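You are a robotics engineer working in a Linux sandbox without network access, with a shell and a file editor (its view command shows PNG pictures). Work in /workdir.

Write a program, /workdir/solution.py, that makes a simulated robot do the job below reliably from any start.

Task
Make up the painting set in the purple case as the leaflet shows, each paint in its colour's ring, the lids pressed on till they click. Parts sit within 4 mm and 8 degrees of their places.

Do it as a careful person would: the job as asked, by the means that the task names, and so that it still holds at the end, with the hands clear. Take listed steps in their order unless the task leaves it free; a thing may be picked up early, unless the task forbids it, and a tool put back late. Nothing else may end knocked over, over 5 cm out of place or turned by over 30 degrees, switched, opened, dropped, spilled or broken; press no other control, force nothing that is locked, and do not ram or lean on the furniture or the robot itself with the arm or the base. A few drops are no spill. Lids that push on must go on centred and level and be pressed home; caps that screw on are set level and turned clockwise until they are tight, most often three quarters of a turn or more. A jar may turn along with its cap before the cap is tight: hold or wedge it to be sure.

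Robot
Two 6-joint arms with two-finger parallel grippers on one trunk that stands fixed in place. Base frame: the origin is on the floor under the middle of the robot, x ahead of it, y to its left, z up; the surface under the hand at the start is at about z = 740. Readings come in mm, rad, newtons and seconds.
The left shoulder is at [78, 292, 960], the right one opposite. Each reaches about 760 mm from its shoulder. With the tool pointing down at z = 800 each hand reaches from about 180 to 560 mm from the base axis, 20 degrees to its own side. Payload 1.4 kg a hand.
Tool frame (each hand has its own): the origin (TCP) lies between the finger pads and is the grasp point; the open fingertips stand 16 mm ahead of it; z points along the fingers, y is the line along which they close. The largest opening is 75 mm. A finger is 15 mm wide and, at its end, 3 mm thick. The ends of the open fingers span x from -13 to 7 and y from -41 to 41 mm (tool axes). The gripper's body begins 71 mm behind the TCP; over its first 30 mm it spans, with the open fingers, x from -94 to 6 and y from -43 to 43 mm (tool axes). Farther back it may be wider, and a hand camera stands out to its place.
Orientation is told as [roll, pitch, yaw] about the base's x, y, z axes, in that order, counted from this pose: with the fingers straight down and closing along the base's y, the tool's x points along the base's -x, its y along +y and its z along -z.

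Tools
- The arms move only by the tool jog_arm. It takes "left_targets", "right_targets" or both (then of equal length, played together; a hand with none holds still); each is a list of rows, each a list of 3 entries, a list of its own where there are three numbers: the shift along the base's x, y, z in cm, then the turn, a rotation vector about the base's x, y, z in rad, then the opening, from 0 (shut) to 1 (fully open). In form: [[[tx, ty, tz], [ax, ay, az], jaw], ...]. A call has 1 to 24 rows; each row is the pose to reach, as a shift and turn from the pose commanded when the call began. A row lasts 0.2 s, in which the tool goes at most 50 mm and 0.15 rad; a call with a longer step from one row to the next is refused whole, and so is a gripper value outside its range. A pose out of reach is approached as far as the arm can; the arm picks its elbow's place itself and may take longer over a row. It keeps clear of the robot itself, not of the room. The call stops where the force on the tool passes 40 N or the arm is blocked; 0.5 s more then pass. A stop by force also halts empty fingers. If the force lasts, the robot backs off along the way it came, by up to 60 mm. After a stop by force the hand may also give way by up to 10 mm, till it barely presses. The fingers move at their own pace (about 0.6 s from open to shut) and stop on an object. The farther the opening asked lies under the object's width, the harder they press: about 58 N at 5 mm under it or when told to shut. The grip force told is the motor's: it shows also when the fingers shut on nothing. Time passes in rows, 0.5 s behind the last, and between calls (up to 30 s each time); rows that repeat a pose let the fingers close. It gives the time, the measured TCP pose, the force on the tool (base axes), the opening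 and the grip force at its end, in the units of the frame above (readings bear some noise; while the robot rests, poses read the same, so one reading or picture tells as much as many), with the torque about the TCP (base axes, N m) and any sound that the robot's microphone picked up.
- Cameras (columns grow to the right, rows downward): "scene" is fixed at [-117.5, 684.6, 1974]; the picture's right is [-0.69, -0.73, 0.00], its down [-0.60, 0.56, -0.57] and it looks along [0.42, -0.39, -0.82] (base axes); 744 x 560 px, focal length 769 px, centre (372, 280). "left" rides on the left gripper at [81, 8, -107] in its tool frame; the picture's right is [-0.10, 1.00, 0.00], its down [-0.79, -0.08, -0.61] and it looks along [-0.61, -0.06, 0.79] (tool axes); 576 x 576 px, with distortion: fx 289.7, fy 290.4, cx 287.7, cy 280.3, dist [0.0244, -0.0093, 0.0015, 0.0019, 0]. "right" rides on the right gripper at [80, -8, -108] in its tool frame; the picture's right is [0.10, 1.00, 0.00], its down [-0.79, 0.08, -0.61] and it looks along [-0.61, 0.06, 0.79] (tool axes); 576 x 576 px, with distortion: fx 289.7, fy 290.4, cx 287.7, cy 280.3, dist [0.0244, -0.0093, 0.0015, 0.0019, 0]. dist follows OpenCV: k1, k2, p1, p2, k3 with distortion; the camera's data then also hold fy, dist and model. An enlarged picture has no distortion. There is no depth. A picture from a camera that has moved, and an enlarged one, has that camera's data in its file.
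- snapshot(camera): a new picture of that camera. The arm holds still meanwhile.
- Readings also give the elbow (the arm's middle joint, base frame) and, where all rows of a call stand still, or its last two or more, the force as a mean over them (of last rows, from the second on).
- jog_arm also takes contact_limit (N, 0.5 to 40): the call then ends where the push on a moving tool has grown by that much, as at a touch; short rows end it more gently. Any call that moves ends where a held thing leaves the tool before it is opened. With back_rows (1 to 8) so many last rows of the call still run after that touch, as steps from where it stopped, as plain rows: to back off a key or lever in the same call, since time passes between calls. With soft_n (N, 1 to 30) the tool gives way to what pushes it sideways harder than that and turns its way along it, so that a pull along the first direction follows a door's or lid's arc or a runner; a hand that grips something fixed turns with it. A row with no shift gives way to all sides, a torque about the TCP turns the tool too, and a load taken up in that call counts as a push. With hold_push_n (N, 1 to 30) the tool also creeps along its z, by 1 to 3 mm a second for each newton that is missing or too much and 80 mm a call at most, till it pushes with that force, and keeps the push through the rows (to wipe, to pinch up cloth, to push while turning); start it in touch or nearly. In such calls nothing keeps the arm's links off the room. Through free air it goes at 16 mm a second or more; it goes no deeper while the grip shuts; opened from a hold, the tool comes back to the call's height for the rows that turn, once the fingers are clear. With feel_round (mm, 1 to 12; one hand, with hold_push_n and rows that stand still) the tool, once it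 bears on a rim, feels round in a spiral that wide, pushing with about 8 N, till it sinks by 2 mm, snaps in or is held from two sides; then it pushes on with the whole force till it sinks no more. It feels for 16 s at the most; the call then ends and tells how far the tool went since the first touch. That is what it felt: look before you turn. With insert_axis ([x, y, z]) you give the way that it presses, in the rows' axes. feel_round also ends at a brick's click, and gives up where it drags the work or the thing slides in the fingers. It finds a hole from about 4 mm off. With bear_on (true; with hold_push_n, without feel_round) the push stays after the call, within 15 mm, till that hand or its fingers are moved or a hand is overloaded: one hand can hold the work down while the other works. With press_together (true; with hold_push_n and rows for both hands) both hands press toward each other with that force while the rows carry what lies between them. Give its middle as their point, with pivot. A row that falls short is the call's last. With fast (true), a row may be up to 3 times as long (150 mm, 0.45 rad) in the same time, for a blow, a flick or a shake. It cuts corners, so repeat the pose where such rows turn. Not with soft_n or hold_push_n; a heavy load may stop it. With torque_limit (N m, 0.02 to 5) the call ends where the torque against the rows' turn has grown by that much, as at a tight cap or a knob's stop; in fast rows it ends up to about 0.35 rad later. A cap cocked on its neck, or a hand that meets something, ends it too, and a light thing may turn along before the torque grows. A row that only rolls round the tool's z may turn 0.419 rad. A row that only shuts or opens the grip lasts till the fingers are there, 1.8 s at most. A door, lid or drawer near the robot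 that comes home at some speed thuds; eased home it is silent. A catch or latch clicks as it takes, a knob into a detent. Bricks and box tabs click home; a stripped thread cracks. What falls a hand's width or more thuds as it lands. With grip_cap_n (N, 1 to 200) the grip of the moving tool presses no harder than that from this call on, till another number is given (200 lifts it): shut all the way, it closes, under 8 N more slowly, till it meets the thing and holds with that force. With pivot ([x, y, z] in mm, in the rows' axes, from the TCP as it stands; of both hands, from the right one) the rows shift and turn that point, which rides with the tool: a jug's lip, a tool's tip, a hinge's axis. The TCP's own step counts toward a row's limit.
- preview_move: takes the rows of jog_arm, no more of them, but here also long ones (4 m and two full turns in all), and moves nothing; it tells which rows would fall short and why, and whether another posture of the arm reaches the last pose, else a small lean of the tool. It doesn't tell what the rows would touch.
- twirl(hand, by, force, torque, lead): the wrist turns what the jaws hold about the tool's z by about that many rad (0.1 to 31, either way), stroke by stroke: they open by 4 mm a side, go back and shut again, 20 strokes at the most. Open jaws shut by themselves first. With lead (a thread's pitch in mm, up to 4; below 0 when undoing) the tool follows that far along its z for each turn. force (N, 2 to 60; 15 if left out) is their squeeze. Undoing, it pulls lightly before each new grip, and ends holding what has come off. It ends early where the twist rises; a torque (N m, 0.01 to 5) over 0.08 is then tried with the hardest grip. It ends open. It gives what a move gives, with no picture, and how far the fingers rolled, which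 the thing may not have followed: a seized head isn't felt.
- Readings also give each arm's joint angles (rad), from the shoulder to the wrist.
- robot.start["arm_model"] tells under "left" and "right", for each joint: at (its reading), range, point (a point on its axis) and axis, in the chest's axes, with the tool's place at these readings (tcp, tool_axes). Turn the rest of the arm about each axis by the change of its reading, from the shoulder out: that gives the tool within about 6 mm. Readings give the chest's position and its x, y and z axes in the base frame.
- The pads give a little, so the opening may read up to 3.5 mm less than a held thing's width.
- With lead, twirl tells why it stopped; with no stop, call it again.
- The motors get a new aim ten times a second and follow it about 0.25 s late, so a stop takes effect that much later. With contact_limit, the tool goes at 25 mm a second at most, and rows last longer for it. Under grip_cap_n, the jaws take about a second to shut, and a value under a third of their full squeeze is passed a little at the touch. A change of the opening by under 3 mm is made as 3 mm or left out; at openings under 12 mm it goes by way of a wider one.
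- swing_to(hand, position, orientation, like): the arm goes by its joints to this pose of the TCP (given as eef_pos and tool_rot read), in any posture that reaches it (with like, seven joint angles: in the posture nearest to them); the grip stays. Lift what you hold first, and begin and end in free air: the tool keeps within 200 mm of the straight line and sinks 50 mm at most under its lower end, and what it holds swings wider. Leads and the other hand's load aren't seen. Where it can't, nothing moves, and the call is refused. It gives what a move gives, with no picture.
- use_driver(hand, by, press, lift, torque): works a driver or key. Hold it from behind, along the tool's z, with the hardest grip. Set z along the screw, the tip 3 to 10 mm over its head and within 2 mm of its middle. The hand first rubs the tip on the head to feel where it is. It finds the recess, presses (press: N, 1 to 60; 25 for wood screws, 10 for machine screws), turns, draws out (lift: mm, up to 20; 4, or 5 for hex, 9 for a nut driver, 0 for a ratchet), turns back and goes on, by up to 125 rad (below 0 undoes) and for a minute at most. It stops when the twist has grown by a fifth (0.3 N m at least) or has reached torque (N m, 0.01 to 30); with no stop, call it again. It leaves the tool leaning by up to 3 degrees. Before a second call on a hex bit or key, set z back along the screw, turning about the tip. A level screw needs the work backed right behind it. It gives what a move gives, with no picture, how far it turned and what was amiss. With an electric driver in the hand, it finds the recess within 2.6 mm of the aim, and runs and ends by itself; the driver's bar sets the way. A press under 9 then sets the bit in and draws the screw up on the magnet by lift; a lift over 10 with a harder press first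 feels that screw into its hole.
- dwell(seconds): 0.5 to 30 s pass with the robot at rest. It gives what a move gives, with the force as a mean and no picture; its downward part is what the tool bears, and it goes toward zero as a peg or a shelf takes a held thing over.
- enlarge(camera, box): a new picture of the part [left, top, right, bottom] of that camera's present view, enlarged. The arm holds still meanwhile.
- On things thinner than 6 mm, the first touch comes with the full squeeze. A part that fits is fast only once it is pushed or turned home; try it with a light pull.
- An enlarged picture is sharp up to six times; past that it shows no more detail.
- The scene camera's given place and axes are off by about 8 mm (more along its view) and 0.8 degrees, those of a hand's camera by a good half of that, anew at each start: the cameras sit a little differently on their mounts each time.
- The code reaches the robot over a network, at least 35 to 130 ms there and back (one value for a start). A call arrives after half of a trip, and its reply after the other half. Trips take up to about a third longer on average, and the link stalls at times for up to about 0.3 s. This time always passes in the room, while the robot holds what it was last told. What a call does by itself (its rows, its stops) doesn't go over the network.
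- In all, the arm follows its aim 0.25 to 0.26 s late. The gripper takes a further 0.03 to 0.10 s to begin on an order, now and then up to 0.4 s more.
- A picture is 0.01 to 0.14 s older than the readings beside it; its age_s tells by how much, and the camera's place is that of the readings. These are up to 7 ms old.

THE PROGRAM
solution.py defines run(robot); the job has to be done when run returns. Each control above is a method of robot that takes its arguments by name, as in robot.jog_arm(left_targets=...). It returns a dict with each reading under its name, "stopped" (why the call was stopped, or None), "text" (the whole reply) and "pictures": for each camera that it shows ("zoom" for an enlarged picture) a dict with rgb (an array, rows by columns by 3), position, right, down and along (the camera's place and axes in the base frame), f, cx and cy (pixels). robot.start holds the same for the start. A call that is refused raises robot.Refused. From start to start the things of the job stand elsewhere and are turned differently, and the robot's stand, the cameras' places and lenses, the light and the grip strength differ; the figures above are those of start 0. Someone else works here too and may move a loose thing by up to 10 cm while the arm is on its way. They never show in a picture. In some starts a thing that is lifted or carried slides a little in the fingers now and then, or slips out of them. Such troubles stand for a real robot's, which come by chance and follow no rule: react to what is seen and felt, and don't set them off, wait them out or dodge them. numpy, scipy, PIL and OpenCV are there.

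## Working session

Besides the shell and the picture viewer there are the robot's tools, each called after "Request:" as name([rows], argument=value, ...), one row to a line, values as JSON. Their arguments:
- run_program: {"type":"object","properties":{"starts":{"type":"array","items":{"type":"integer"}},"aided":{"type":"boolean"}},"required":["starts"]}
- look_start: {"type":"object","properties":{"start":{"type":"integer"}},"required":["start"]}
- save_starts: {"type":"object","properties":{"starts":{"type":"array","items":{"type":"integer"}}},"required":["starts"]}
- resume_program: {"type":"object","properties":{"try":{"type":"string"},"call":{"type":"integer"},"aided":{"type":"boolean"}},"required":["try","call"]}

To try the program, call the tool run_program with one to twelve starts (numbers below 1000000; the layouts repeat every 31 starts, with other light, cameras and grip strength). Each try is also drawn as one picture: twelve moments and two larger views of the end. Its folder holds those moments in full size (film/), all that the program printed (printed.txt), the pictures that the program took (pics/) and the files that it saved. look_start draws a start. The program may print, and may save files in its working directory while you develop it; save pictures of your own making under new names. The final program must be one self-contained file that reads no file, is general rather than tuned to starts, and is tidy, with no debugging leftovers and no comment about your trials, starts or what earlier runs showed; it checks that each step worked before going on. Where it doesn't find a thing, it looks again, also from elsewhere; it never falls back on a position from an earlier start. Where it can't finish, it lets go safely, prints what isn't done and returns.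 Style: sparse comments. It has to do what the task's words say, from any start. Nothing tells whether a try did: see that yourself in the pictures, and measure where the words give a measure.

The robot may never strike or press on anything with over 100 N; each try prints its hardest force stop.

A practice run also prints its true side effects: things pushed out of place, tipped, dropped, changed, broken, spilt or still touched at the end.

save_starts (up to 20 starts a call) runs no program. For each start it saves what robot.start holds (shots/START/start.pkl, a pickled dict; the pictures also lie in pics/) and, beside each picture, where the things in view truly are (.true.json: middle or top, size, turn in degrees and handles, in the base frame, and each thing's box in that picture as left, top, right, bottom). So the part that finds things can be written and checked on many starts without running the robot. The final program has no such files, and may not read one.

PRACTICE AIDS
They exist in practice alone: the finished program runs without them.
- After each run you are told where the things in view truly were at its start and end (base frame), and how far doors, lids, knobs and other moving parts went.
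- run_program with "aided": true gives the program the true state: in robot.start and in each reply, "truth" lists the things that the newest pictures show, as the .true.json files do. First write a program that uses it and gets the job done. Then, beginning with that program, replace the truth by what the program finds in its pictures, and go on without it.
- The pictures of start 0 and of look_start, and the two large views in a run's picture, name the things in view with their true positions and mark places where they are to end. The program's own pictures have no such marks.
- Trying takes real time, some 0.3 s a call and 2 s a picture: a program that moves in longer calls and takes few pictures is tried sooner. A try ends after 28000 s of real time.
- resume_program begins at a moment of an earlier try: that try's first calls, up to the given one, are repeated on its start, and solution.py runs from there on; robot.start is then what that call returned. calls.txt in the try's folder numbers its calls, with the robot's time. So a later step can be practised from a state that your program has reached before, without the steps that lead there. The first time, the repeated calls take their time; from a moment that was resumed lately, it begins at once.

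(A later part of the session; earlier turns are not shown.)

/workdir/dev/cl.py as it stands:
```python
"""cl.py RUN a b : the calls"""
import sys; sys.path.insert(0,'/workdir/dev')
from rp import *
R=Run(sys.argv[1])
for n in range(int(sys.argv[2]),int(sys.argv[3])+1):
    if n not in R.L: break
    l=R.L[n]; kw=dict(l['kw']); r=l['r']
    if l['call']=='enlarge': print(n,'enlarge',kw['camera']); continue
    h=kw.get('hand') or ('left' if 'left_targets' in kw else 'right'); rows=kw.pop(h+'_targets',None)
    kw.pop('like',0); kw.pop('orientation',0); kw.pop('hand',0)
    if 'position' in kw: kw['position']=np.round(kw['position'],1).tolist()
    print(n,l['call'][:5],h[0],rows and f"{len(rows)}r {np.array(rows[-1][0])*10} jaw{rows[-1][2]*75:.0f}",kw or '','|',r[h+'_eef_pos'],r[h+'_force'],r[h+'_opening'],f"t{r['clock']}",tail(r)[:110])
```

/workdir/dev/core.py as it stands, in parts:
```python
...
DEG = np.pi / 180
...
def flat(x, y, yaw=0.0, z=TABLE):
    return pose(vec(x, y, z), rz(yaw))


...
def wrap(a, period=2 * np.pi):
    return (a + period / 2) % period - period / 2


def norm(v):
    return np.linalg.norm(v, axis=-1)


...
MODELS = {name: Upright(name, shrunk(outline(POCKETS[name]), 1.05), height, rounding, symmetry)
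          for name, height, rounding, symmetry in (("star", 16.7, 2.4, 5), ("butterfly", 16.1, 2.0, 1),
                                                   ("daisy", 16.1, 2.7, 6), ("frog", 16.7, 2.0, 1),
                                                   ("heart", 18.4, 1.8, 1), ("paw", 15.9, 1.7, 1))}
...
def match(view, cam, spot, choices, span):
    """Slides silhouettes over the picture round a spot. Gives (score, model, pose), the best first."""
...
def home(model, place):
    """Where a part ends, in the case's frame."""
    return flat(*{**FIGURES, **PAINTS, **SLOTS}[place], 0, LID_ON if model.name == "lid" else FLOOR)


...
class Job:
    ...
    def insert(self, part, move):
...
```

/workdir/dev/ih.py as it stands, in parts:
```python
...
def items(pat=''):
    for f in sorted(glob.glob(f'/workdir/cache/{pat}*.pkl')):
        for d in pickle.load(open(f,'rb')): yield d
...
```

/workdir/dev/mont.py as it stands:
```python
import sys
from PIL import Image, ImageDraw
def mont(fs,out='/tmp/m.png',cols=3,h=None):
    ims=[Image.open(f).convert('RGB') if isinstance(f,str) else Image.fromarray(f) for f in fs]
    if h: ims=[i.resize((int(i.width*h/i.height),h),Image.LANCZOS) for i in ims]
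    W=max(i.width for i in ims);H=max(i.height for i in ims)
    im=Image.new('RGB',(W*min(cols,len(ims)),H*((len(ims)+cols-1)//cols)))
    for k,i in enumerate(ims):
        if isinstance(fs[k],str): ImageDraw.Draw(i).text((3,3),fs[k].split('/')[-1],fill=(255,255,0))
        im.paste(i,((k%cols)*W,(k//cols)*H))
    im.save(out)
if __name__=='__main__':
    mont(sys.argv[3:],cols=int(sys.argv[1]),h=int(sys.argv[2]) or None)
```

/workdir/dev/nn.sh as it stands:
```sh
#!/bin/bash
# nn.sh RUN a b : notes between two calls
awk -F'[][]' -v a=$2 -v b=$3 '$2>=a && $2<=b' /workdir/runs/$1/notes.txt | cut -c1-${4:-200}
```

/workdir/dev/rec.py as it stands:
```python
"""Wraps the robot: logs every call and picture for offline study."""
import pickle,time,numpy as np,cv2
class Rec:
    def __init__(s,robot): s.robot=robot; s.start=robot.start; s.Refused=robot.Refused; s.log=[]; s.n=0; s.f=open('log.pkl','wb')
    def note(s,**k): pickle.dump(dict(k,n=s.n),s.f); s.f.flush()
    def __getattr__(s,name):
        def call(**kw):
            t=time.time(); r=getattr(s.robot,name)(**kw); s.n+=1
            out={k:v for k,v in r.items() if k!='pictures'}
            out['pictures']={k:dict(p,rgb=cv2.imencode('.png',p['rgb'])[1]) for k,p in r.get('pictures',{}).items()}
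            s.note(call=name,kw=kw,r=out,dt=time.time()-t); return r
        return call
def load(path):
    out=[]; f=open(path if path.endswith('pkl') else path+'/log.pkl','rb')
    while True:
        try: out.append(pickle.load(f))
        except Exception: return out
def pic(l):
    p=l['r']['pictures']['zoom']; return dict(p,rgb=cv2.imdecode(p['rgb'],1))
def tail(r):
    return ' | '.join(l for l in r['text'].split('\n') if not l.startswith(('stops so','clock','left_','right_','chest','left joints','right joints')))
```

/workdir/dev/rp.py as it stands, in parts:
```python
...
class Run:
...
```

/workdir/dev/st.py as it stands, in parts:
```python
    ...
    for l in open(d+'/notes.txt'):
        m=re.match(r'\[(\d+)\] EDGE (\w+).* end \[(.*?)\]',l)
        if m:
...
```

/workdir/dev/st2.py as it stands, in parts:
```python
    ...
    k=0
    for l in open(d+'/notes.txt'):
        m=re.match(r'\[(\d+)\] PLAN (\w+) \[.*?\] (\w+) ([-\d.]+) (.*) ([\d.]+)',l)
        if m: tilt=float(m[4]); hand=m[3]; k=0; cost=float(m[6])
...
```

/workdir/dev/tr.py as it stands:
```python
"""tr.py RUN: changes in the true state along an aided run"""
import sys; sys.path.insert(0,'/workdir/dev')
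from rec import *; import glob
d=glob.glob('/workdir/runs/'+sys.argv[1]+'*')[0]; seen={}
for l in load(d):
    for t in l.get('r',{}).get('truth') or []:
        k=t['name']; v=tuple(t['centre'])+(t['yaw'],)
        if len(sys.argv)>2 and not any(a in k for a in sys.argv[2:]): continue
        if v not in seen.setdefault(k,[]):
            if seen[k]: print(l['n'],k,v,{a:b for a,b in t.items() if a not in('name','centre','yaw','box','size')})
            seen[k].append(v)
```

```bash
cd /workdir && python3 dev/cl.py 025_start10 252 258; python3 dev/tr.py 025_start10 star; python3 dev/tr.py 025_start5 butterfly; cat runs/025_start10/printed.txt | tail -20; cat dev/pp.py dev/ff.py
```

```text
252 jog_a l 13r [  0.   -1.1 -43. ] jaw56  | [362.3, -49.8, 764.4] [-0.7, 0.8, 0.8] 56.2 t398.1 
253 enlarge left
254 jog_a l 2r [ 0.8 -1.9  4.2] jaw0 {'grip_cap_n': 25.0} | [362.2, -49.6, 765.5] [0.7, -0.7, -0.4] 41.6 t400.1 
255 enlarge left
256 jog_a l 22r [268.7 164.1   6. ] jaw0  | [500.5, 37.1, 787.0] [-1.0, 1.0, 0.4] 2.2 t404.2 stopped in row 9 (left hand): the held thing left the tool; the commanded pose is now the measured one
257 swing l None {'position': [500.5, 37.1, 787.0]} | [500.3, 36.7, 787.2] [-0.3, -0.3, -1.1] 0.0 t405.0 
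258 jog_a l 6r [ 0.5 -0.2 40.4] jaw0  | [499.8, 38.0, 822.8] [3.0, -2.8, -1.3] 0.0 t406.8 
229 chunky plaster star (674.0, 594.0, 749.0, -81.0) {'tilt': 0, 'foot_top_z': [740.0, 758.0]}
231 chunky plaster star (666.0, 585.0, 749.0, -82.0) {'tilt': 0, 'foot_top_z': [740.0, 758.0]}
233 chunky plaster star (657.0, 575.0, 749.0, -82.0) {'tilt': 0, 'foot_top_z': [740.0, 758.0]}
235 chunky plaster star (657.0, 574.0, 749.0, -83.0) {'tilt': 0, 'foot_top_z': [740.0, 758.0]}
242 chunky plaster star (658.0, 573.0, 749.0, -81.0) {'tilt': 0, 'foot_top_z': [740.0, 758.0]}
244 chunky plaster star (362.0, -57.0, 788.0, 150.0) {'tilt': 1, 'foot_top_z': [779.0, 797.0]}
245 chunky plaster star (353.0, -65.0, 769.0, 148.0) {'tilt': 1, 'foot_top_z': [760.0, 778.0]}
247 chunky plaster star (354.0, -67.0, 749.0, 148.0) {'tilt': 1, 'foot_top_z': [740.0, 758.0]}
254 chunky plaster star (354.0, -68.0, 749.0, 147.0) {'tilt': 0, 'foot_top_z': [741.0, 758.0]}
256 chunky plaster star (443.0, -36.0, 756.0, 176.0) {'tilt': 90, 'foot_top_z': [727.0, 785.0]}
57 chunky plaster butterfly (708.0, -3.0, 749.0, -84.0) {'tilt': 0, 'foot_top_z': [740.0, 759.0]}
59 chunky plaster butterfly (695.0, -3.0, 749.0, -84.0) {'tilt': 0, 'foot_top_z': [740.0, 759.0]}
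61 chunky plaster butterfly (682.0, -3.0, 749.0, -84.0) {'tilt': 0, 'foot_top_z': [740.0, 759.0]}
63 chunky plaster butterfly (680.0, -3.0, 749.0, -84.0) {'tilt': 0, 'foot_top_z': [740.0, 759.0]}
73 chunky plaster butterfly (679.0, -1.0, 750.0, -83.0) {'tilt': 1, 'foot_top_z': [740.0, 760.0]}
x: stopped in row 9 (left hand): the held thing left the tool; the commanded pose is now the measured one
[257] SETBACK x stopped in row 9 (left hand): 
[258] clock 406.80
"""pp.py RUN cols height n n n : montage of the pictures of these calls"""
import sys; sys.path.insert(0,'/workdir/dev')
from rec import *; from mont import mont
import glob
d=sorted(glob.glob('/workdir/runs/'+sys.argv[1]+'*'))[0]; L={l['n']:l for l in load(d) if 'call' in l}
ims=[]
for n in map(int,sys.argv[4:]):
    while 'zoom' not in L[n]['r']['pictures']: n-=1
    im=pic(L[n])['rgb'].copy(); cv2.putText(im,str(n),(5,25),0,.9,(255,255,0),2); ims.append(im)
mont(ims,cols=int(sys.argv[2]),h=int(sys.argv[3]) or None)
"""ff.py RUN cols a b: montage of the fit pictures between two calls"""
import sys,glob; sys.path.insert(0,'/workdir/dev')
from mont import mont; import cv2
d=sorted(glob.glob('/workdir/runs/'+sys.argv[1]+'*'))[0]
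a=list(map(int,sys.argv[3:])); ims=[cv2.imread(f)[...,::-1] for f in sorted(glob.glob(d+'/fit_*.jpg')) if any(x<=int(f[-8:-4])<=y for x,y in zip(a[::2],a[1::2]))]
mont(ims,cols=int(sys.argv[2]),h=None)
```

```bash
cd /workdir && cat > dev/sl.py <<'E'
"""sl.py PREFIX.. : slips and where the things ended"""
import sys,glob; sys.path.insert(0,'/workdir/dev')
from rec import *
for p in sys.argv[1:]:
  for d in sorted(glob.glob('/workdir/runs/'+p+'*')):
    try: L=[l for l in load(d)]
    except Exception: continue
    C=[l for l in L if 'call' in l]; out=[]; seen=set()
    for i,l in enumerate(C):
        if 'left the tool' in (l['r'].get('stopped') or ''):
            f=[x for x in L if x.get('tag')=='fit' and x['n']<=l['n']][-1]
            h='left' if 'left_targets' in l['kw'] else 'right'
            out.append(f"SLIP {l['n']} {f['name']} row {l['r']['stopped'].split()[3]}/{len(l['kw'][h+'_targets'])} z{l['r'][h+'_eef_pos'][2]-740:.0f} open{l['r'][h+'_opening']:.0f}")
        for t in l['r'].get('truth') or []:
            if t.get('tilt',0)>35 and 'brush' not in t['name'] and (t['name'],) not in seen:
                seen.add((t['name'],)); out.append(f"tilt {l['n']} {t['name'].split()[-1]} {t['tilt']} {t['centre']}")
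    print(d.split('/')[-1],len(C),'; '.join(out),flush=True)
E
python3 dev/sl.py 018 019 020 021 022 023 024 025
```

```text
018_start12 167 tilt 94 pot 90 [567.0, -439.0, 755.0]; tilt 165 lid 156 [491.0, 102.0, 752.0]
018_start22 153 
018_start6 126 
019_start22 33 
019_start6 33 
020_start12 104 
020_start22 105 
020_start6 110 
021_start1 414 
021_start2 332 
021_start6 316 
021_start9 823 
022_start1 1276 
022_start10 462 SLIP 129 star row 10/18 z21 open26; tilt 208 star 180 [643.0, 513.0, 749.0]; tilt 409 pot 40 [560.0, 34.0, 768.0]
022_start12 374 
022_start2 400 
022_start3 322 
022_start4 576 
022_start8 704 
022_start9 448 
023_start13 117 
023_start16 116 
023_start17 110 
023_start5 128 
024_start0 395 SLIP 85 star row 5/13 z48 open1
024_start10 925 SLIP 150 heart row 5/20 z62 open38
024_start13 359 
024_start16 334 
024_start17 362 SLIP 73 star row 9/18 z44 open4
024_start19 426 SLIP 144 star row 17/18 z37 open29; SLIP 172 star row 18/18 z35 open26
024_start23 413 SLIP 95 star row 2/2 z50 open25
024_start26 389 
024_start28 419 
024_start4 393 
024_start5 508 SLIP 148 daisy row 2/2 z39 open0
024_start7 464 
025_start0 332 
025_start10 258 tilt 136 pot 66 [683.0, 48.0, 767.0]; SLIP 256 star row 9/22 z47 open2; tilt 256 star 90 [443.0, -36.0, 756.0]
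025_start4 366 
025_start5 73 
```

```bash
cd /workdir && cat > dev/cr.py <<'E'
"""cr.py PREFIX.. : per pick of a figure: width, opening history, turns in the hand, strokes"""
import sys,re,glob,collections,numpy as np
sys.path.insert(0,'/workdir/dev')
from rec import *
out=collections.defaultdict(list)
for p in sys.argv[1:]:
  for d in sorted(glob.glob('/workdir/runs/'+p+'*')):
    cur=None; L={l['n']:l for l in load(d) if 'call' in l}
    for l in open(d+'/notes.txt'):
        m=re.match(r'\[(\d+)\] PLAN (\w+) \[.*?\] (\w+) ([-\d.]+) (.*) ([\d.]+)',l)
        if m: name,hand,tilt=m[2],m[3],float(m[4]); cur=None
        m=re.match(r'\[(\d+)\] gripped ([\d.]+) ([\d.]+)',l)
        if m and name in('star','butterfly','daisy','frog','heart','paw'):
            cur=[f"{d.split('/')[-1][1:].replace('start','')} {m[1]} t{tilt:.0f} w{float(m[3]):.1f} o{float(m[2]):.1f}"]; out[name].append(cur)
        if cur is None: continue
        m=re.match(r'\[(\d+)\] in hand \[(.*?)\] \[(.*?)\]',l)
        if m: cur.append(f"({float(m[3].split()[2]):.0f}°,{L[int(m[1])]['r'].get(hand+'_opening',0):.1f})")
        m=re.match(r'\[(\d+)\] EDGE (\w+).* end \[(.*?)\]',l)
        if m: z=float(m[3].split()[2]); cur.append('+' if z<-6 else 'o' if z<-3.2 else 'X')
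        if 'SETBACK' in l: cur.append('SETBACK '+l[-22:-1])
for k,v in out.items():
    print(k)
    for c in v: print('  ',' '.join(c)[:210])
E
python3 dev/cr.py 024
```

```text
star
   24_0 61 t52 w42.1 o37.0 SETBACK the fingers missed it
   24_0 71 t52 w41.4 o40.6 (0°,0.0) (1°,0.0) X (1°,0.0) X (-0°,0.0) X SETBACK n row 5 (left hand): 
   24_0 155 t19 w42.3 o41.6 (-0°,0.0) (-0°,0.0) +
   24_10 68 t52 w41.4 o40.4 (1°,0.0) (0°,0.0) X (1°,0.0) (7°,0.0) (0°,0.0) X (1°,0.0) (-0°,0.0) + SETBACK not show in its place
   24_10 221 t40 w41.8 o40.8 (-0°,0.0) (1°,0.0) X (2°,0.0) X (-3°,0.0) X (-0°,0.0) X (0°,0.0) X (-2°,0.0) X SETBACK r it does not go home (-0°,0.0)
   24_10 280 t40 w41.8 o25.8 SETBACK the fingers missed it
   24_10 360 t40 w42.0 o36.6 SETBACK the fingers missed it
   24_10 370 t45 w39.3 o37.6 (2°,0.0) (0°,0.0) X (0°,0.0) o
   24_13 70 t0 w42.3 o41.2 (-1°,0.0) (-0°,0.0) o
   24_16 110 t0 w42.4 o41.5 (0°,0.0) (-0°,0.0) X (-0°,0.0) X (-0°,0.0) +
   24_17 67 t45 w41.9 o40.9 (0°,0.0) (-0°,0.0) SETBACK n row 9 (left hand): 
   24_19 139 t19 w42.3 o40.6 (-0°,0.0) (-0°,0.0) SETBACK n row 17 (left hand): (1°,0.0)
   24_19 166 t19 w42.3 o40.8 (-0°,0.0) (-0°,0.0) SETBACK n row 18 (left hand): (1°,0.0)
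   24_19 227 t19 w42.3 o41.3 (0°,0.0) (-0°,0.0) +
   24_23 83 t40 w42.2 o25.0 SETBACK the fingers missed it
   24_23 106 t40 w39.3 o37.8 (-1°,0.0) (-1°,0.0) X (-1°,0.0) X (-1°,0.0) X (0°,0.0) X (0°,0.0) X (0°,0.0) X SETBACK r it does not go home (-0°,0.0)
   24_23 209 t40 w42.1 o41.4 (0°,0.0) (0°,0.0) o
   24_26 131 t14 w42.2 o41.4 (0°,0.0) (0°,0.0) +
   24_28 130 t0 w42.1 o41.4 (-1°,0.0) (0°,0.0) o
   24_4 75 t34 w42.4 o41.6 (-0°,0.0) (0°,0.0) o
   24_5 173 t45 w42.2 o41.5 (-0°,0.0) (-1°,0.0) +
   24_7 73 t34 w42.2 o41.4 (0°,0.0) (0°,0.0) +
heart
   24_0 96 t49 w54.0 o52.8 (0°,0.0) (-0°,0.0) +
   24_10 148 t19 w54.8 o53.4 (-0°,0.0) SETBACK n row 5 (left hand):  (-0°,0.0) SETBACK eart it was not found
   24_13 131 t34 w51.3 o50.0 (0°,0.0) (0°,0.0) +
   24_16 145 t0 w54.3 o53.0 (1°,0.0) (-2°,0.0) o
   24_17 106 t45 w52.1 o50.6 (-1°,0.0) (-1°,0.0) +
   24_19 92 t0 w53.1 o51.7 (-1°,0.0) (-0°,0.0) +
   24_23 150 t40 w52.4 o51.2 (-0°,0.0) (-0°,0.0) o
   24_26 115 t0 w54.6 o53.2 (-1°,0.0) (1°,0.0) o
   24_28 187 t0 w51.3 o51.3 (-0°,0.0) (-0°,0.0) X (-0°,0.0) X (1°,0.0) (-0°,0.0) X (0°,0.0) X (1°,0.0) X (0°,0.0) o
   24_4 122 t0 w54.0 o52.8 (-0°,0.0) (-0°,0.0) +
   24_5 186 t27 w51.3 o49.9 (0°,0.0) (-0°,0.0) +
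   24_7 118 t34 w51.3 o50.3 (-1°,0.0) (0°,0.0)
   24_7 154 t19 w52.4 o51.4 (0°,0.0) (0°,0.0) +
frog
   24_0 110 t45 w50.7 o49.2 (0°,0.0) (-0°,0.0) X (0°,0.0) +
   24_10 290 t34 w42.8 o41.4 (0°,0.0) (-0°,0.0) + SETBACK eart it was not found
   24_13 113 t0 w44.2 o42.8 (0°,0.0) (0°,0.0) +
   24_16 94 t19 w50.7 o49.5 (-0°,0.0) (0°,0.0) o
   24_17 136 t19 w41.2 o39.6 (0°,0.0) (0°,0.0) +
   24_19 124 t0 w44.8 o43.4 (-0°,0.0) (0°,0.0) +
   24_23 69 t0 w44.8 o43.5 (-1°,0.0) (0°,0.0) o
   24_26 57 t0 w44.8 o43.3 (0°,0.0) (0°,0.0) +
   24_28 144 t0 w44.8 o43.6 (-2°,0.0) (-0°,0.0) o
   24_4 137 t40 w44.8 o0.0 SETBACK the fingers missed it
   24_4 149 t49 w41.2 o38.5 (-10°,0.0) (-1°,0.0) X (0°,0.0) o
   24_5 214 t0 w45.0 o44.2 (-3°,0.0) (0°,0.0) o
   24_7 91 t19 w45.0 o43.8 (-0°,0.0) (-0°,0.0) +
paw
   24_0 128 t10 w42.1 o40.9 (0°,0.0) (0°,0.0) o
   24_10 133 t0 w40.9 o39.8 (0°,0.0) (0°,0.0) o
   24_13 99 t0 w42.1 o41.0 (-0°,0.0) (0°,0.0) o
   24_16 47 t55 w46.1 o44.7 (0°,0.0) (-1°,0.0) X (-0°,0.0) +
   24_17 120 t0 w42.0 o40.7 (0°,0.0) (-0°,0.0) +
   24_19 197 t34 w47.2 o45.8 (-0°,0.0) (0°,0.0) +
   24_23 164 t49 w46.2 o45.1 (1°,0.0) (-0°,0.0) o
   24_26 86 t10 w46.0 o44.8 (0°,0.0) (-0°,0.0) o
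   24_28 158 t27 w47.3 o46.0 (0°,0.0) (0°,0.0) +
   24_4 105 t10 w46.6 o45.5 (0°,0.0) (0°,0.0) +
   24_5 200 t14 w46.2 o45.1 (-0°,0.0) (0°,0.0) +
   24_7 104 t34 w47.2 o45.8 (0°,0.0) (0°,0.0) +
daisy
   24_0 142 t45 w43.1 o41.9 (0°,0.0) (-0°,0.0) +
   24_10 119 t0 w43.2 o42.0 (0°,0.0) (0°,0.0) +
   24_13 84 t34 w39.7 o38.7 (-0°,0.0) (0°,0.0) +
   24_16 131 t27 w43.1 o42.0 (-0°,0.0) (-0°,0.0) +
   24_17 150 t19 w39.7 o38.9 (0°,0.0) (-0°,0.0) +
   24_19 211 t40 w43.8 o42.4 (0°,0.0) (-0°,0.0) +
   24_23 56 t45 w43.1 o42.0 (0°,0.0) (0°,0.0) +
   24_26 101 t26 w43.1 o42.2 (0°,0.0) (-0°,0.0) +
   24_28 173 t0 w39.8 o38.9 (-0°,0.0) (-0°,0.0) o
   24_4 91 t19 w39.8 o38.8 (-1°,0.0) (-0°,0.0) +
   24_5 159 t49 w43.8 o42.5 (-0°,0.0) (-0°,0.0) +
   24_7 130 t40 w43.1 o41.9 (0°,0.0) (0°,0.0) +
butterfly
   24_0 170 t27 w54.0 o52.8 (0°,0.0) (-0°,0.0) +
   24_10 265 t27 w54.0 o52.8 (0°,0.0) (-0°,0.0) +
   24_13 56 t0 w54.1 o52.9 (0°,0.0) (0°,0.0) o
   24_16 68 t45 w51.9 o50.2 (0°,0.0) (-0°,0.0)
   24_16 80 t19 w54.1 o52.9 (-0°,0.0) (-0°,0.0) +
   24_17 83 t40 w52.9 o39.1 SETBACK the fingers missed it
   24_17 93 t45 w51.9 o49.2 (-3°,0.0) (0°,0.0) +
   24_19 110 t52 w53.8 o52.5 (0°,0.0) (0°,0.0) +
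   24_23 189 t19 w52.6 o51.4 (-1°,0.0) (-0°,0.0) o
   24_26 71 t0 w54.0 o52.8 (-0°,0.0) (-0°,0.0) o
   24_28 117 t26 w36.5 o35.2 (-2°,0.0) (-0°,0.0) o
   24_4 60 t49 w41.3 o39.5 (-1°,0.0) (-0°,0.0) +
   24_5 93 t49 w53.1 o52.1 (2°,0.0) (-1°,0.0) X (-1°,0.0) X (-0°,0.0) (-0°,0.0) X (-1°,0.0) X (-0°,0.0) X (-1°,0.0) (-0°,0.0) X SETBACK y it does not go home (0°,0.0)
   24_5 230 t34 w52.9 o51.6 (-0°,0.0) (-0°,0.0) o
   24_7 59 t27 w52.9 o51.7 (-0°,0.0) (-0°,0.0) X
```

```bash
cd /workdir && cat > /tmp/a.py <<'E'
import sys,re,glob,numpy as np
for d in sorted(glob.glob('/workdir/runs/02[1245]*')):
    out=[]; first=False; tot=0
    for l in open(d+'/notes.txt'):
        m=re.match(r'\[(\d+)\] PLAN (\w+)',l)
        if m: name=m[2]
        if 'gripped' in l: first=True
        m=re.match(r'\[(\d+)\] in hand \[(.*?)\] \[(.*?)\]',l)
        if m:
            a,b=np.array(m[2].split(),float),np.array(m[3].split(),float)
            if not first and last!='EDGE':
                tot+=1
                if np.linalg.norm(a)>1.6 or np.linalg.norm(b)>4: out.append(f"{m[1]}:{name}{a}{b.round()}")
            first=False; last=''
        if 'EDGE' in l or 'ROWS' in l: last='EDGE'
    print(d.split('/')[-1],tot,' '.join(out)[:400])
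E
python3 /tmp/a.py; python3 dev/cl.py 024_start19 138 150; python3 dev/tr.py 024_start19 star
```

```text
021_start1 26 82:paw[-5.7  1.9  4.3][-4. -5. -3.] 85:paw[ 1.7 -0.4 -2.6][ 2.  5. -0.] 92:paw[ 6.4 -1.3 -6.5][6. 7. 2.] 95:paw[-4.8  1.3  4. ][-4. -5. -2.] 122:paw[-4.9  1.5  3.7][-4. -4. -2.] 125:paw[ 4.1 -0.9 -4. ][4. 5. 2.] 128:paw[-2.5  0.7  2.6][-3. -5. -0.] 143:paw[ 5.5 -1.  -6.1][6. 7. 2.] 146:paw[-4.6  1.3  4. ][-4. -6. -2.] 173:paw[-3.3  1.1  2.7][-3. -4. -1.]
021_start2 18 176:brush[ 2.1 -0.3 -1. ][ 0.  2. -0.] 250:red[-1.2 -1.1  0.4][-0. -0.  0.]
021_start6 13 297:red[0.3 2.2 0.7][ 0. -0. -0.]
021_start9 38 69:paw[-0.2  0.3  3.1][-2. -2. -1.] 72:paw[ 0.1 -0.2 -3.1][2. 2. 1.] 89:paw[-0.3  0.4  2.9][-1. -2. -1.] 92:paw[ 0.1 -0.4 -2.9][1. 2. 1.] 102:paw[-0.2  0.4  3. ][-2. -2. -1.] 177:paw[-0.6  0.3  1.5][-1. -1. -1.] 374:paw[-0.2  0.2  1.6][-1. -1. -0.] 498:brush[-1.   0.4  1.7][ 0.  2. -0.] 517:brush[-1.   1.   1.6][ 0.  2. -1.] 679:blue[ 1.7  0.6 -0.9][ 0. -0. -0.] 692:green[-0.9 -0.8  2.3][ 3. -3. -
022_start1 132 
022_start10 20 133:star[ 8.8  7.5 -3.3][-8.  8. -1.] 294:red[ 0.3  0.  -1.8][ 1. -2. -0.]
022_start12 20 144:brush[12.3 -0.5 -9.9][ 0.  4. -0.] 193:brush[ 1.1 -0.1 -2.3][ 0. -5. -1.]
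022_start2 23 
022_start3 19 
022_start4 32 168:brush[-1.1  0.4  1.7][0. 2. 0.] 183:brush[-1.8  0.9  1.9][ 0.  2. -1.]
022_start8 27 140:heart[-1.   1.8  2.2][-1. -0.  0.]
022_start9 33 165:brush[-1.2  0.3  2.1][ 0.  3. -0.] 179:brush[-2.1  0.8  2.3][ 0.  2. -1.] 373:lid[ 1.8  2.4 -0.5][-1.  1. -0.] 385:lid[ 4.7  5.6 -0.4][-1.  1. -0.] 391:lid[-6.5 -7.8  3.2][ 2. -2. -0.]
024_start0 19 174:butterfly[-0.5 -0.5 -1.9][-4.  4. -0.]
024_start10 64 82:star[ 2.  -0.5  0.2][0. 3. 7.] 92:star[-2.1  4.2 -0.2][ 2.  0. -0.] 391:brush[-0.4 -0.  -1.6][-0. -0. -0.] 747:red[ 0.2  0.6 -2.9][ 1. -0. -0.]
024_start13 19 
024_start16 19 149:heart[-1.1 -0.4  3.6][-1.  3. -2.] 325:lid[ 0.1  0.  -2.3][1. 0. 0.]
024_start17 18 
024_start19 22 148:star[ 0.4  6.6 -1.8][2. 0. 1.] 176:star[ 0.6 11.1  0.1][1. 1. 1.]
024_start23 19 
024_start26 17 
024_start28 17 242:brush[-0.9  0.2  1.4][ 0.  2. -0.]
024_start4 19 153:frog[ 0.2  2.5 -1.3][-0.  1. -1.] 172:brush[ 1.  -0.1 -1.3][-0. -2.  0.] 194:brush[-2.2  0.6  1.5][ 0.  1. -1.]
024_start5 22 96:butterfly[2.7 0.2 0.6][ 2.  1. -1.]
024_start7 26 364:lid[-0.9 -2.6  6. ][11. -5.  2.] 367:lid[-9.9 -6.4 -2.3][-5. 13. -2.] 379:lid[-9.1 -3.2  6.6][-3.  1. -1.] 382:lid[-2.7  1.4  0.8][ 2. -3.  0.]
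025_start0 4 63:blue[18.  -4.7 -5.6][-8. -9.  1.]
025_start10 6 56:red[-0.3 -0.2 -1.8][ 0. -1.  0.]
025_start4 3 
025_start5 0 
138 enlarge left
139 jog_a l 2r [ 1.7 -0.9  2.9] jaw0 {'grip_cap_n': 25.0} | [402.5, 324.9, 765.8] [-1.1, -0.6, 0.5] 40.6 t288.9 
140 enlarge left
141 jog_a l 24r [  85.  -343.3   22.4] jaw0  | [489.0, -17.8, 790.9] [-1.7, 2.4, 0.1] 40.6 t295.0 
142 enlarge left
143 enlarge left
144 jog_a l 18r [  3.6  -1.1 -18.1] jaw0  | [491.9, -21.4, 776.7] [1.7, -0.5, -0.3] 29.1 t300.3 stopped in row 17 (left hand): the held thing left the tool; the commanded pose is now the measured one
145 swing l None {'position': [491.9, -21.4, 776.7]} | [492.0, -21.2, 776.6] [-0.1, -0.8, 0.0] 29.1 t301.1 
146 jog_a l 6r [ 0.2  0.7 39.9] jaw0  | [490.5, -18.9, 808.5] [0.4, 0.2, -1.2] 29.1 t302.8 
147 jog_a l 19r [-90.  343.7 -34. ] jaw0  | [403.7, 323.4, 784.6] [-0.1, -0.5, 0.5] 29.1 t307.3 
148 enlarge left
149 jog_a l 10r [ -0.4  -5.7 -20.3] jaw0  | [402.1, 318.4, 767.8] [-1.0, 0.1, 3.9] 28.9 t310.4 
150 jog_a l 6r [ 0.5  1.  45.5] jaw37  | [400.4, 318.7, 804.5] [-1.3, -0.6, -1.5] 36.9 t312.8 
139 chunky plaster star (401.0, 324.0, 752.0, 69.0) {'tilt': 0, 'foot_top_z': [743.0, 761.0]}
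141 chunky plaster star (492.0, -18.0, 775.0, 138.0) {'tilt': 7, 'foot_top_z': [763.0, 787.0]}
144 chunky plaster star (488.0, -19.0, 757.0, 139.0) {'tilt': 0, 'foot_top_z': [748.0, 766.0]}
146 chunky plaster star (486.0, -17.0, 788.0, 139.0) {'tilt': 1, 'foot_top_z': [779.0, 798.0]}
147 chunky plaster star (403.0, 328.0, 768.0, 70.0) {'tilt': 1, 'foot_top_z': [759.0, 778.0]}
149 chunky plaster star (401.0, 323.0, 752.0, 70.0) {'tilt': 0, 'foot_top_z': [743.0, 761.0]}
150 chunky plaster star (401.0, 323.0, 752.0, 68.0) {'tilt': 0, 'foot_top_z': [743.0, 761.0]}
166 chunky plaster star (400.0, 323.0, 752.0, 68.0) {'tilt': 0, 'foot_top_z': [743.0, 761.0]}
168 chunky plaster star (492.0, -13.0, 778.0, -5.0) {'tilt': 8, 'foot_top_z': [765.0, 790.0]}
169 chunky plaster star (491.0, -13.0, 776.0, -5.0) {'tilt': 8, 'foot_top_z': [764.0, 789.0]}
172 chunky plaster star (496.0, -15.0, 757.0, -5.0) {'tilt': 1, 'foot_top_z': [748.0, 766.0]}
174 chunky plaster star (494.0, -13.0, 790.0, -5.0) {'tilt': 2, 'foot_top_z': [780.0, 799.0]}
175 chunky plaster star (399.0, 333.0, 771.0, 68.0) {'tilt': 0, 'foot_top_z': [762.0, 780.0]}
177 chunky plaster star (399.0, 322.0, 752.0, 67.0) {'tilt': 1, 'foot_top_z': [743.0, 762.0]}
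187 chunky plaster star (400.0, 316.0, 752.0, 67.0) {'tilt': 0, 'foot_top_z': [743.0, 761.0]}
188 chunky plaster star (402.0, 311.0, 752.0, 66.0) {'tilt': 0, 'foot_top_z': [743.0, 761.0]}
189 chunky plaster star (407.0, 287.0, 752.0, 59.0) {'tilt': 1, 'foot_top_z': [743.0, 761.0]}
190 chunky plaster star (410.0, 270.0, 752.0, 55.0) {'tilt': 0, 'foot_top_z': [743.0, 761.0]}
191 chunky plaster star (419.0, 225.0, 752.0, 45.0) {'tilt': 0, 'foot_top_z': [743.0, 761.0]}
229 chunky plaster star (493.0, -15.0, 776.0, 66.0) {'tilt': 7, 'foot_top_z': [765.0, 788.0]}
232 chunky plaster star (493.0, -17.0, 757.0, 66.0) {'tilt': 1, 'foot_top_z': [748.0, 766.0]}
339 chunky plaster star (492.0, -17.0, 757.0, 66.0) {'tilt': 0, 'foot_top_z': [748.0, 766.0]}
```

```bash
cd /workdir && cat > dev/ef.py <<'E'
"""ef.py RUN a b: for strokes between two calls, the true pose of the part against its place"""
import sys,re; sys.path.insert(0,'/workdir/dev')
from rp import *
R=Run(sys.argv[1]); a,b=map(int,sys.argv[2:4]); last={}
notes={}
for l in open(R.d+'/notes.txt'):
    m=re.match(r'\[(\d+)\] (EDGE|poise) (.*)',l)
    if m: notes.setdefault(int(m[1]),[]).append(m[2]+' '+m[3])
name=sys.argv[4]
for n in sorted(R.L):
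    for t in R.L[n]['r'].get('truth') or []: last[t['name']]=t
    if a<=n<=b and n in notes:
        c=[t for k,t in last.items() if 'case' in k][0]; C=flat(*c['centre'][:2],c['yaw']*DEG)
        t=[t for k,t in last.items() if name in k][0]; G=C@home(MODELS[name],name)
        print(n,'true off',np.array(t['centre'])-G[:3,3]-[0,0,9],'yaw',round(wrap((t['yaw']-c['yaw'])*DEG,2*np.pi/(MODELS[name].symmetry or 1))/DEG),'tilt',t['tilt'],'case',c['centre'][:2],c['yaw'],notes[n][-1][:150])
E
python3 dev/ef.py 024_start28 186 215 heart; python3 dev/ef.py 024_start23 106 135 star; python3 dev/ef.py 024_start5 93 130 butterfly;  python3 dev/ef.py 024_start10 221 255 star
```

```text
193 true off [-1.  -3.1  6. ] yaw 0 tilt 1 case [358.0, 130.0] -91.0 EDGE heart off [ 2.2 -2.5  1.4] [-0.6 -0.5 -0.2] miss [ 1.5 -0.5  1.9] u [-0.6  0.8] end [ 0.1 -0.7 -2.6] [0.2 0.3 0. ]
197 true off [-1.  -3.1  7. ] yaw 2 tilt 5 case [358.0, 130.0] -91.0 EDGE heart off [ 1.7 -1.1  1.5] [-1.  -0.   0.3] miss [ 0.8 -0.7  1.9] u [-0.6  0.8] end [ 0.5 -1.2 -1.3] [-0.1  0.4 -0.3]
204 true off [-2.  -1.1  5. ] yaw 1 tilt 2 case [358.0, 130.0] -91.0 EDGE heart off [0.1 1.7 0.7] [ 0.6  0.1 -0.1] miss [-0.4  0.6  0.6] u [ 0.6 -0.8] end [ 1.2  1.1 -2.8] [ 0.7 -0.1  0.2]
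208 true off [-1.  -3.1  5. ] yaw 1 tilt 1 case [358.0, 130.0] -91.0 EDGE heart off [ 0.2 -0.1  1.5] [ 0.1 -0.2 -0.3] miss [-0.2 -0.7  1.5] u [ 0.6 -0.8] end [ 2.4 -0.3 -2.8] [ 0.2 -0.8  0.1]
212 true off [-10.   -1.1   8. ] yaw 1 tilt 1 case [358.0, 130.0] -91.0 EDGE heart off [ 2.5 -0.2  1.8] [ 0.8 -0.4 -0.4] miss [ 0.6 -0.1  1.4] u [-0.6  0.8] end [-8.3  1.5 -1. ] [ 0.6  1.8 -0.2]
112 true off [-2. -7.  8.] yaw 0 tilt 0 case [518.0, -75.0] -90.0 EDGE star off [ 0.8 -2.7  2.1] [-0.  -0.9  0.8] miss [ 0.3 -0.3  1.9] u [-0.1  1. ] end [-0.4 -2.5 -0. ] [-1.2  0.2  0.1]
116 true off [-1. -8.  8.] yaw 1 tilt 1 case [518.0, -75.0] -90.0 EDGE star off [ 1.7 -1.   2.4] [-0.5 -0.5  0.6] miss [ 0.6 -0.2  2. ] u [-0.1  1. ] end [ 0.8 -2.7 -0.2] [-0.9  0.1  0.2]
120 true off [  2. -11.   8.] yaw 1 tilt 2 case [518.0, -75.0] -90.0 EDGE star off [1.9 0.  1.1] [-1.2 -0.4  0.9] miss [0.6 0.  0.9] u [ 0.1 -1. ] end [ 5.  -3.9  1. ] [-1.2 -0.8 -0.2]
124 true off [-1. -3.  7.] yaw 2 tilt 1 case [518.0, -75.0] -90.0 EDGE star off [ 2.  -0.4  0.1] [-0.1 -0.  -0.2] miss [ 0.5 -0.5  0.2] u [ 0.1 -1. ] end [ 0.1  2.8 -0.4] [-0.3  0.   0.5]
128 true off [-5. -6.  8.] yaw 1 tilt 2 case [518.0, -75.0] -90.0 EDGE star off [2.3 1.7 3.8] [-1.3 -0.3  0. ] miss [ 0.8 -0.9  2.4] u [-0.1  1. ] end [-4.  -3.1 -1.5] [-0.7  0.1 -0.2]
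132 true off [-1. -6.  8.] yaw 1 tilt 1 case [518.0, -75.0] -90.0 EDGE star off [ 2.7 -0.4  2.1] [-0.3 -0.3  0.1] miss [ 1.2 -0.5  2. ] u [-0.1  1. ] end [ 0.7 -3.6 -2. ] [-0.9  0.4  0.1]
98 true off [0. 2. 8.] yaw -1 tilt 2 case [522.0, 27.0] -90.0 EDGE butterfly off [-1.4  2.3 -0. ] [-1.5 -0.9  0.9] miss [0.7 0.9 1. ] u [1.  0.3] end [ 3.5  2.6 -0.6] [ 0.3 -0.7 -0.2]
102 true off [0. 2. 8.] yaw 0 tilt 2 case [525.0, 29.0] -90.0 EDGE butterfly off [4.8 4.5 1.1] [ 1.  -0.7  0.9] miss [0.6 1.1 1.5] u [0.9 0.3] end [ 2.8  1.6 -0.4] [-0.2 -0.7 -0.3]
109 true off [5. 6. 9.] yaw 2 tilt 2 case [525.0, 29.0] -90.0 EDGE butterfly off [3.  1.6 1.6] [ 0.3 -0.3  0.2] miss [0.7 0.4 1.6] u [-0.9 -0.3] end [6.5 1.2 0.3] [ 0.7 -1.5  0.3]
113 true off [4. 9. 9.] yaw 2 tilt 1 case [525.0, 29.0] -90.0 EDGE butterfly off [2.7 2.6 2.5] [ 1.  -2.4  0.3] miss [0.8 1.6 2.4] u [-0.9 -0.4] end [ 5.8  4.  -0.5] [ 0.3 -1.4 -0.2]
117 true off [0. 2. 8.] yaw 2 tilt 1 case [529.0, 31.0] -90.0 EDGE butterfly off [2.3 2.  1.1] [ 0.3 -1.1  0.1] miss [0.6 1.3 1.6] u [0.9 0.4] end [ 3.5  0.9 -0.5] [ 0.2 -1.1 -0.4]
124 true off [-1.   1.9  8. ] yaw 2 tilt 2 case [535.0, 34.0] -89.0 EDGE butterfly off [2.7 1.7 2.1] [ 0.2 -0.4 -0.1] miss [1.  1.1 2. ] u [0.9 0.4] end [ 4.8  0.5 -0.3] [-0.2 -0.5 -0.1]
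226 true off [ 8.  -4.9  8. ] yaw 0 tilt 2 case [559.0, 107.0] -175.0 EDGE star off [-0.7 -0.1  1.8] [ 1.  -1.  -1.2] miss [ 0.8 -0.4  1.5] u [-0.8  0.6] end [ 6.7 -2.2  1.8] [-0.8 -1.2  0. ]
230 true off [ 2.  -7.9  8. ] yaw -1 tilt 2 case [559.0, 107.0] -175.0 EDGE star off [ 0.8 -2.7  1.8] [-3.1  1.7 -2.1] miss [ 1.  -0.6  1.6] u [-0.8  0.6] end [-1.9 -3.  -0.4] [-0.5  0.4 -0. ]
234 true off [10.  -6.9  8. ] yaw 1 tilt 3 case [559.0, 107.0] -175.0 EDGE star off [ 3.5 -2.2 -0.1] [-0.7 -2.9  2.4] miss [ 0.6 -0.4  0.2] u [-0.8  0.7] end [ 4.8 -1.6  2. ] [-0.9 -0.8 -0.1]
238 true off [11.  -7.9  8. ] yaw 1 tilt 1 case [559.0, 107.0] -175.0 EDGE star off [ 0.2 -1.2  2.6] [0.9 1.  0.2] miss [ 1.2 -0.8  2.1] u [-0.8  0.6] end [ 5.4 -2.   1.9] [-0.8 -1.  -0.2]
242 true off [ 10.  -10.9   8. ] yaw 1 tilt 3 case [559.0, 107.0] -175.0 EDGE star off [ 1.4 -0.3  2.2] [-1.3 -1.2  0. ] miss [ 0.9 -0.4  1.7] u [-0.8  0.6] end [ 3.7 -5.   2. ] [-0.6 -1.  -0.1]
246 true off [10.  -8.9  8. ] yaw 2 tilt 1 case [559.0, 107.0] -175.0 EDGE star off [-3.3  1.6  1.9] [2.4 2.2 1.5] miss [ 0.6 -0.5  1.3] u [-0.8  0.6] end [ 7.2 -4.3  1.6] [-0.8 -1.3 -0. ]
```

```bash
cd /workdir && cat > /tmp/b.py <<'E'
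import sys,glob; sys.path.insert(0,'/workdir/dev')
from mont import mont; import cv2
ims=[]
for r,ns in (('024_start23',(105,107,110,114)),('024_start10',(220,222,224,228)),('024_start5',(92,94,96,100)),('024_start28',(186,188,191,195))):
    fs={int(f[-8:-4]):f for f in glob.glob(f'/workdir/runs/{r}/fit_*.jpg')}
    for n in ns: ims.append(cv2.resize(cv2.imread(fs[min(fs,key=lambda k:abs(k-n))])[...,::-1],(330,330)))
mont(ims,cols=4,h=None)
E
python3 /tmp/b.py; bash dev/nn.sh 024_start23 103 116 170;  bash dev/nn.sh 024_start10 218 230 170
```

```text
[103] lying star [ 0.3 -0.1 -0.1] 740.65 0.94 0.94 1.00
[103] PLAN star [675.1 422.1] left 40.00 star 8.79
[105] confirm star [-1.1  1.4  0.3] [-0.7 -0.  -0. ] 0.91 0.67 1.00
[105] around [ 0.   3.4 -1.6] 3.31 [ 0.  -0.2 -0.2] miss [ 1.2  2.  -1.9] [ 0.6 -0.1  2.1]
[106] gripped 37.80 39.30 22.10
[107] in hand [-0.8  0.4  0.5] [ 0.1  0.3 -1.4] 0.89 0.70 2
[107] sides [ 3.4 -1.5]
[110] in hand [-0.1  0.8  0.2] [-0.2  0.8 -0.8] 0.80 0.72 2
[111] case left 254 0.66 0.70
[112] EDGE star off [ 0.8 -2.7  2.1] [-0.  -0.9  0.8] miss [ 0.3 -0.3  1.9] u [-0.1  1. ] end [-0.4 -2.5 -0. ] [-1.2  0.2  0.1]
[112] sides [ 3.5 -1.6]
[114] in hand [-0.1  0.5 -0. ] [ 0.2  0.1 -0.7] 0.81 0.71 2
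[115] case left 254 0.67 0.40
[116] EDGE star off [ 1.7 -1.   2.4] [-0.5 -0.5  0.6] miss [ 0.6 -0.2  2. ] u [-0.1  1. ] end [ 0.8 -2.7 -0.2] [-0.9  0.1  0.2]
[116] sides [ 3.5 -1.6]
[218] lying star [ 0.1 -0.  -0.1] 756.40 0.95 0.95 1.00
[218] PLAN star [638.3  89. ] left 40.00 star 5.35
[220] confirm star [-1.4  1.2  1.2] [-1.2 -1.4 -0.1] 0.82 0.78 0.77
[220] around [-0.5  2.2  1. ] 1.87 [-0.1 -0.4  0. ] miss [ 1.   1.  -0.3] [-0.1 -0.4  1.5]
[221] gripped 40.80 41.79 23.30
[222] in hand [ 0.1 -0.1 -0.3] [-1.6 -1.2 -0.5] 0.79 0.76 2
[222] sides [inf 1.3]
[224] in hand [ 0.9 -1.   0. ] [-0.9  1.1  1. ] 0.71 0.64 0
[225] case left 258 0.80 0.58
[226] EDGE star off [-0.7 -0.1  1.8] [ 1.  -1.  -1.2] miss [ 0.8 -0.4  1.5] u [-0.8  0.6] end [ 6.7 -2.2  1.8] [-0.8 -1.2  0. ]
[226] sides [inf 1.3]
[228] in hand [-0.8  1.5  0.2] [ 2.9 -1.7  1.9] 0.67 0.67 6
[229] case left 254 0.79 0.54
[230] EDGE star off [ 0.8 -2.7  1.8] [-3.1  1.7 -2.1] miss [ 1.  -0.6  1.6] u [-0.8  0.6] end [-1.9 -3.  -0.4] [-0.5  0.4 -0. ]
[230] sides [inf 1.4]
```

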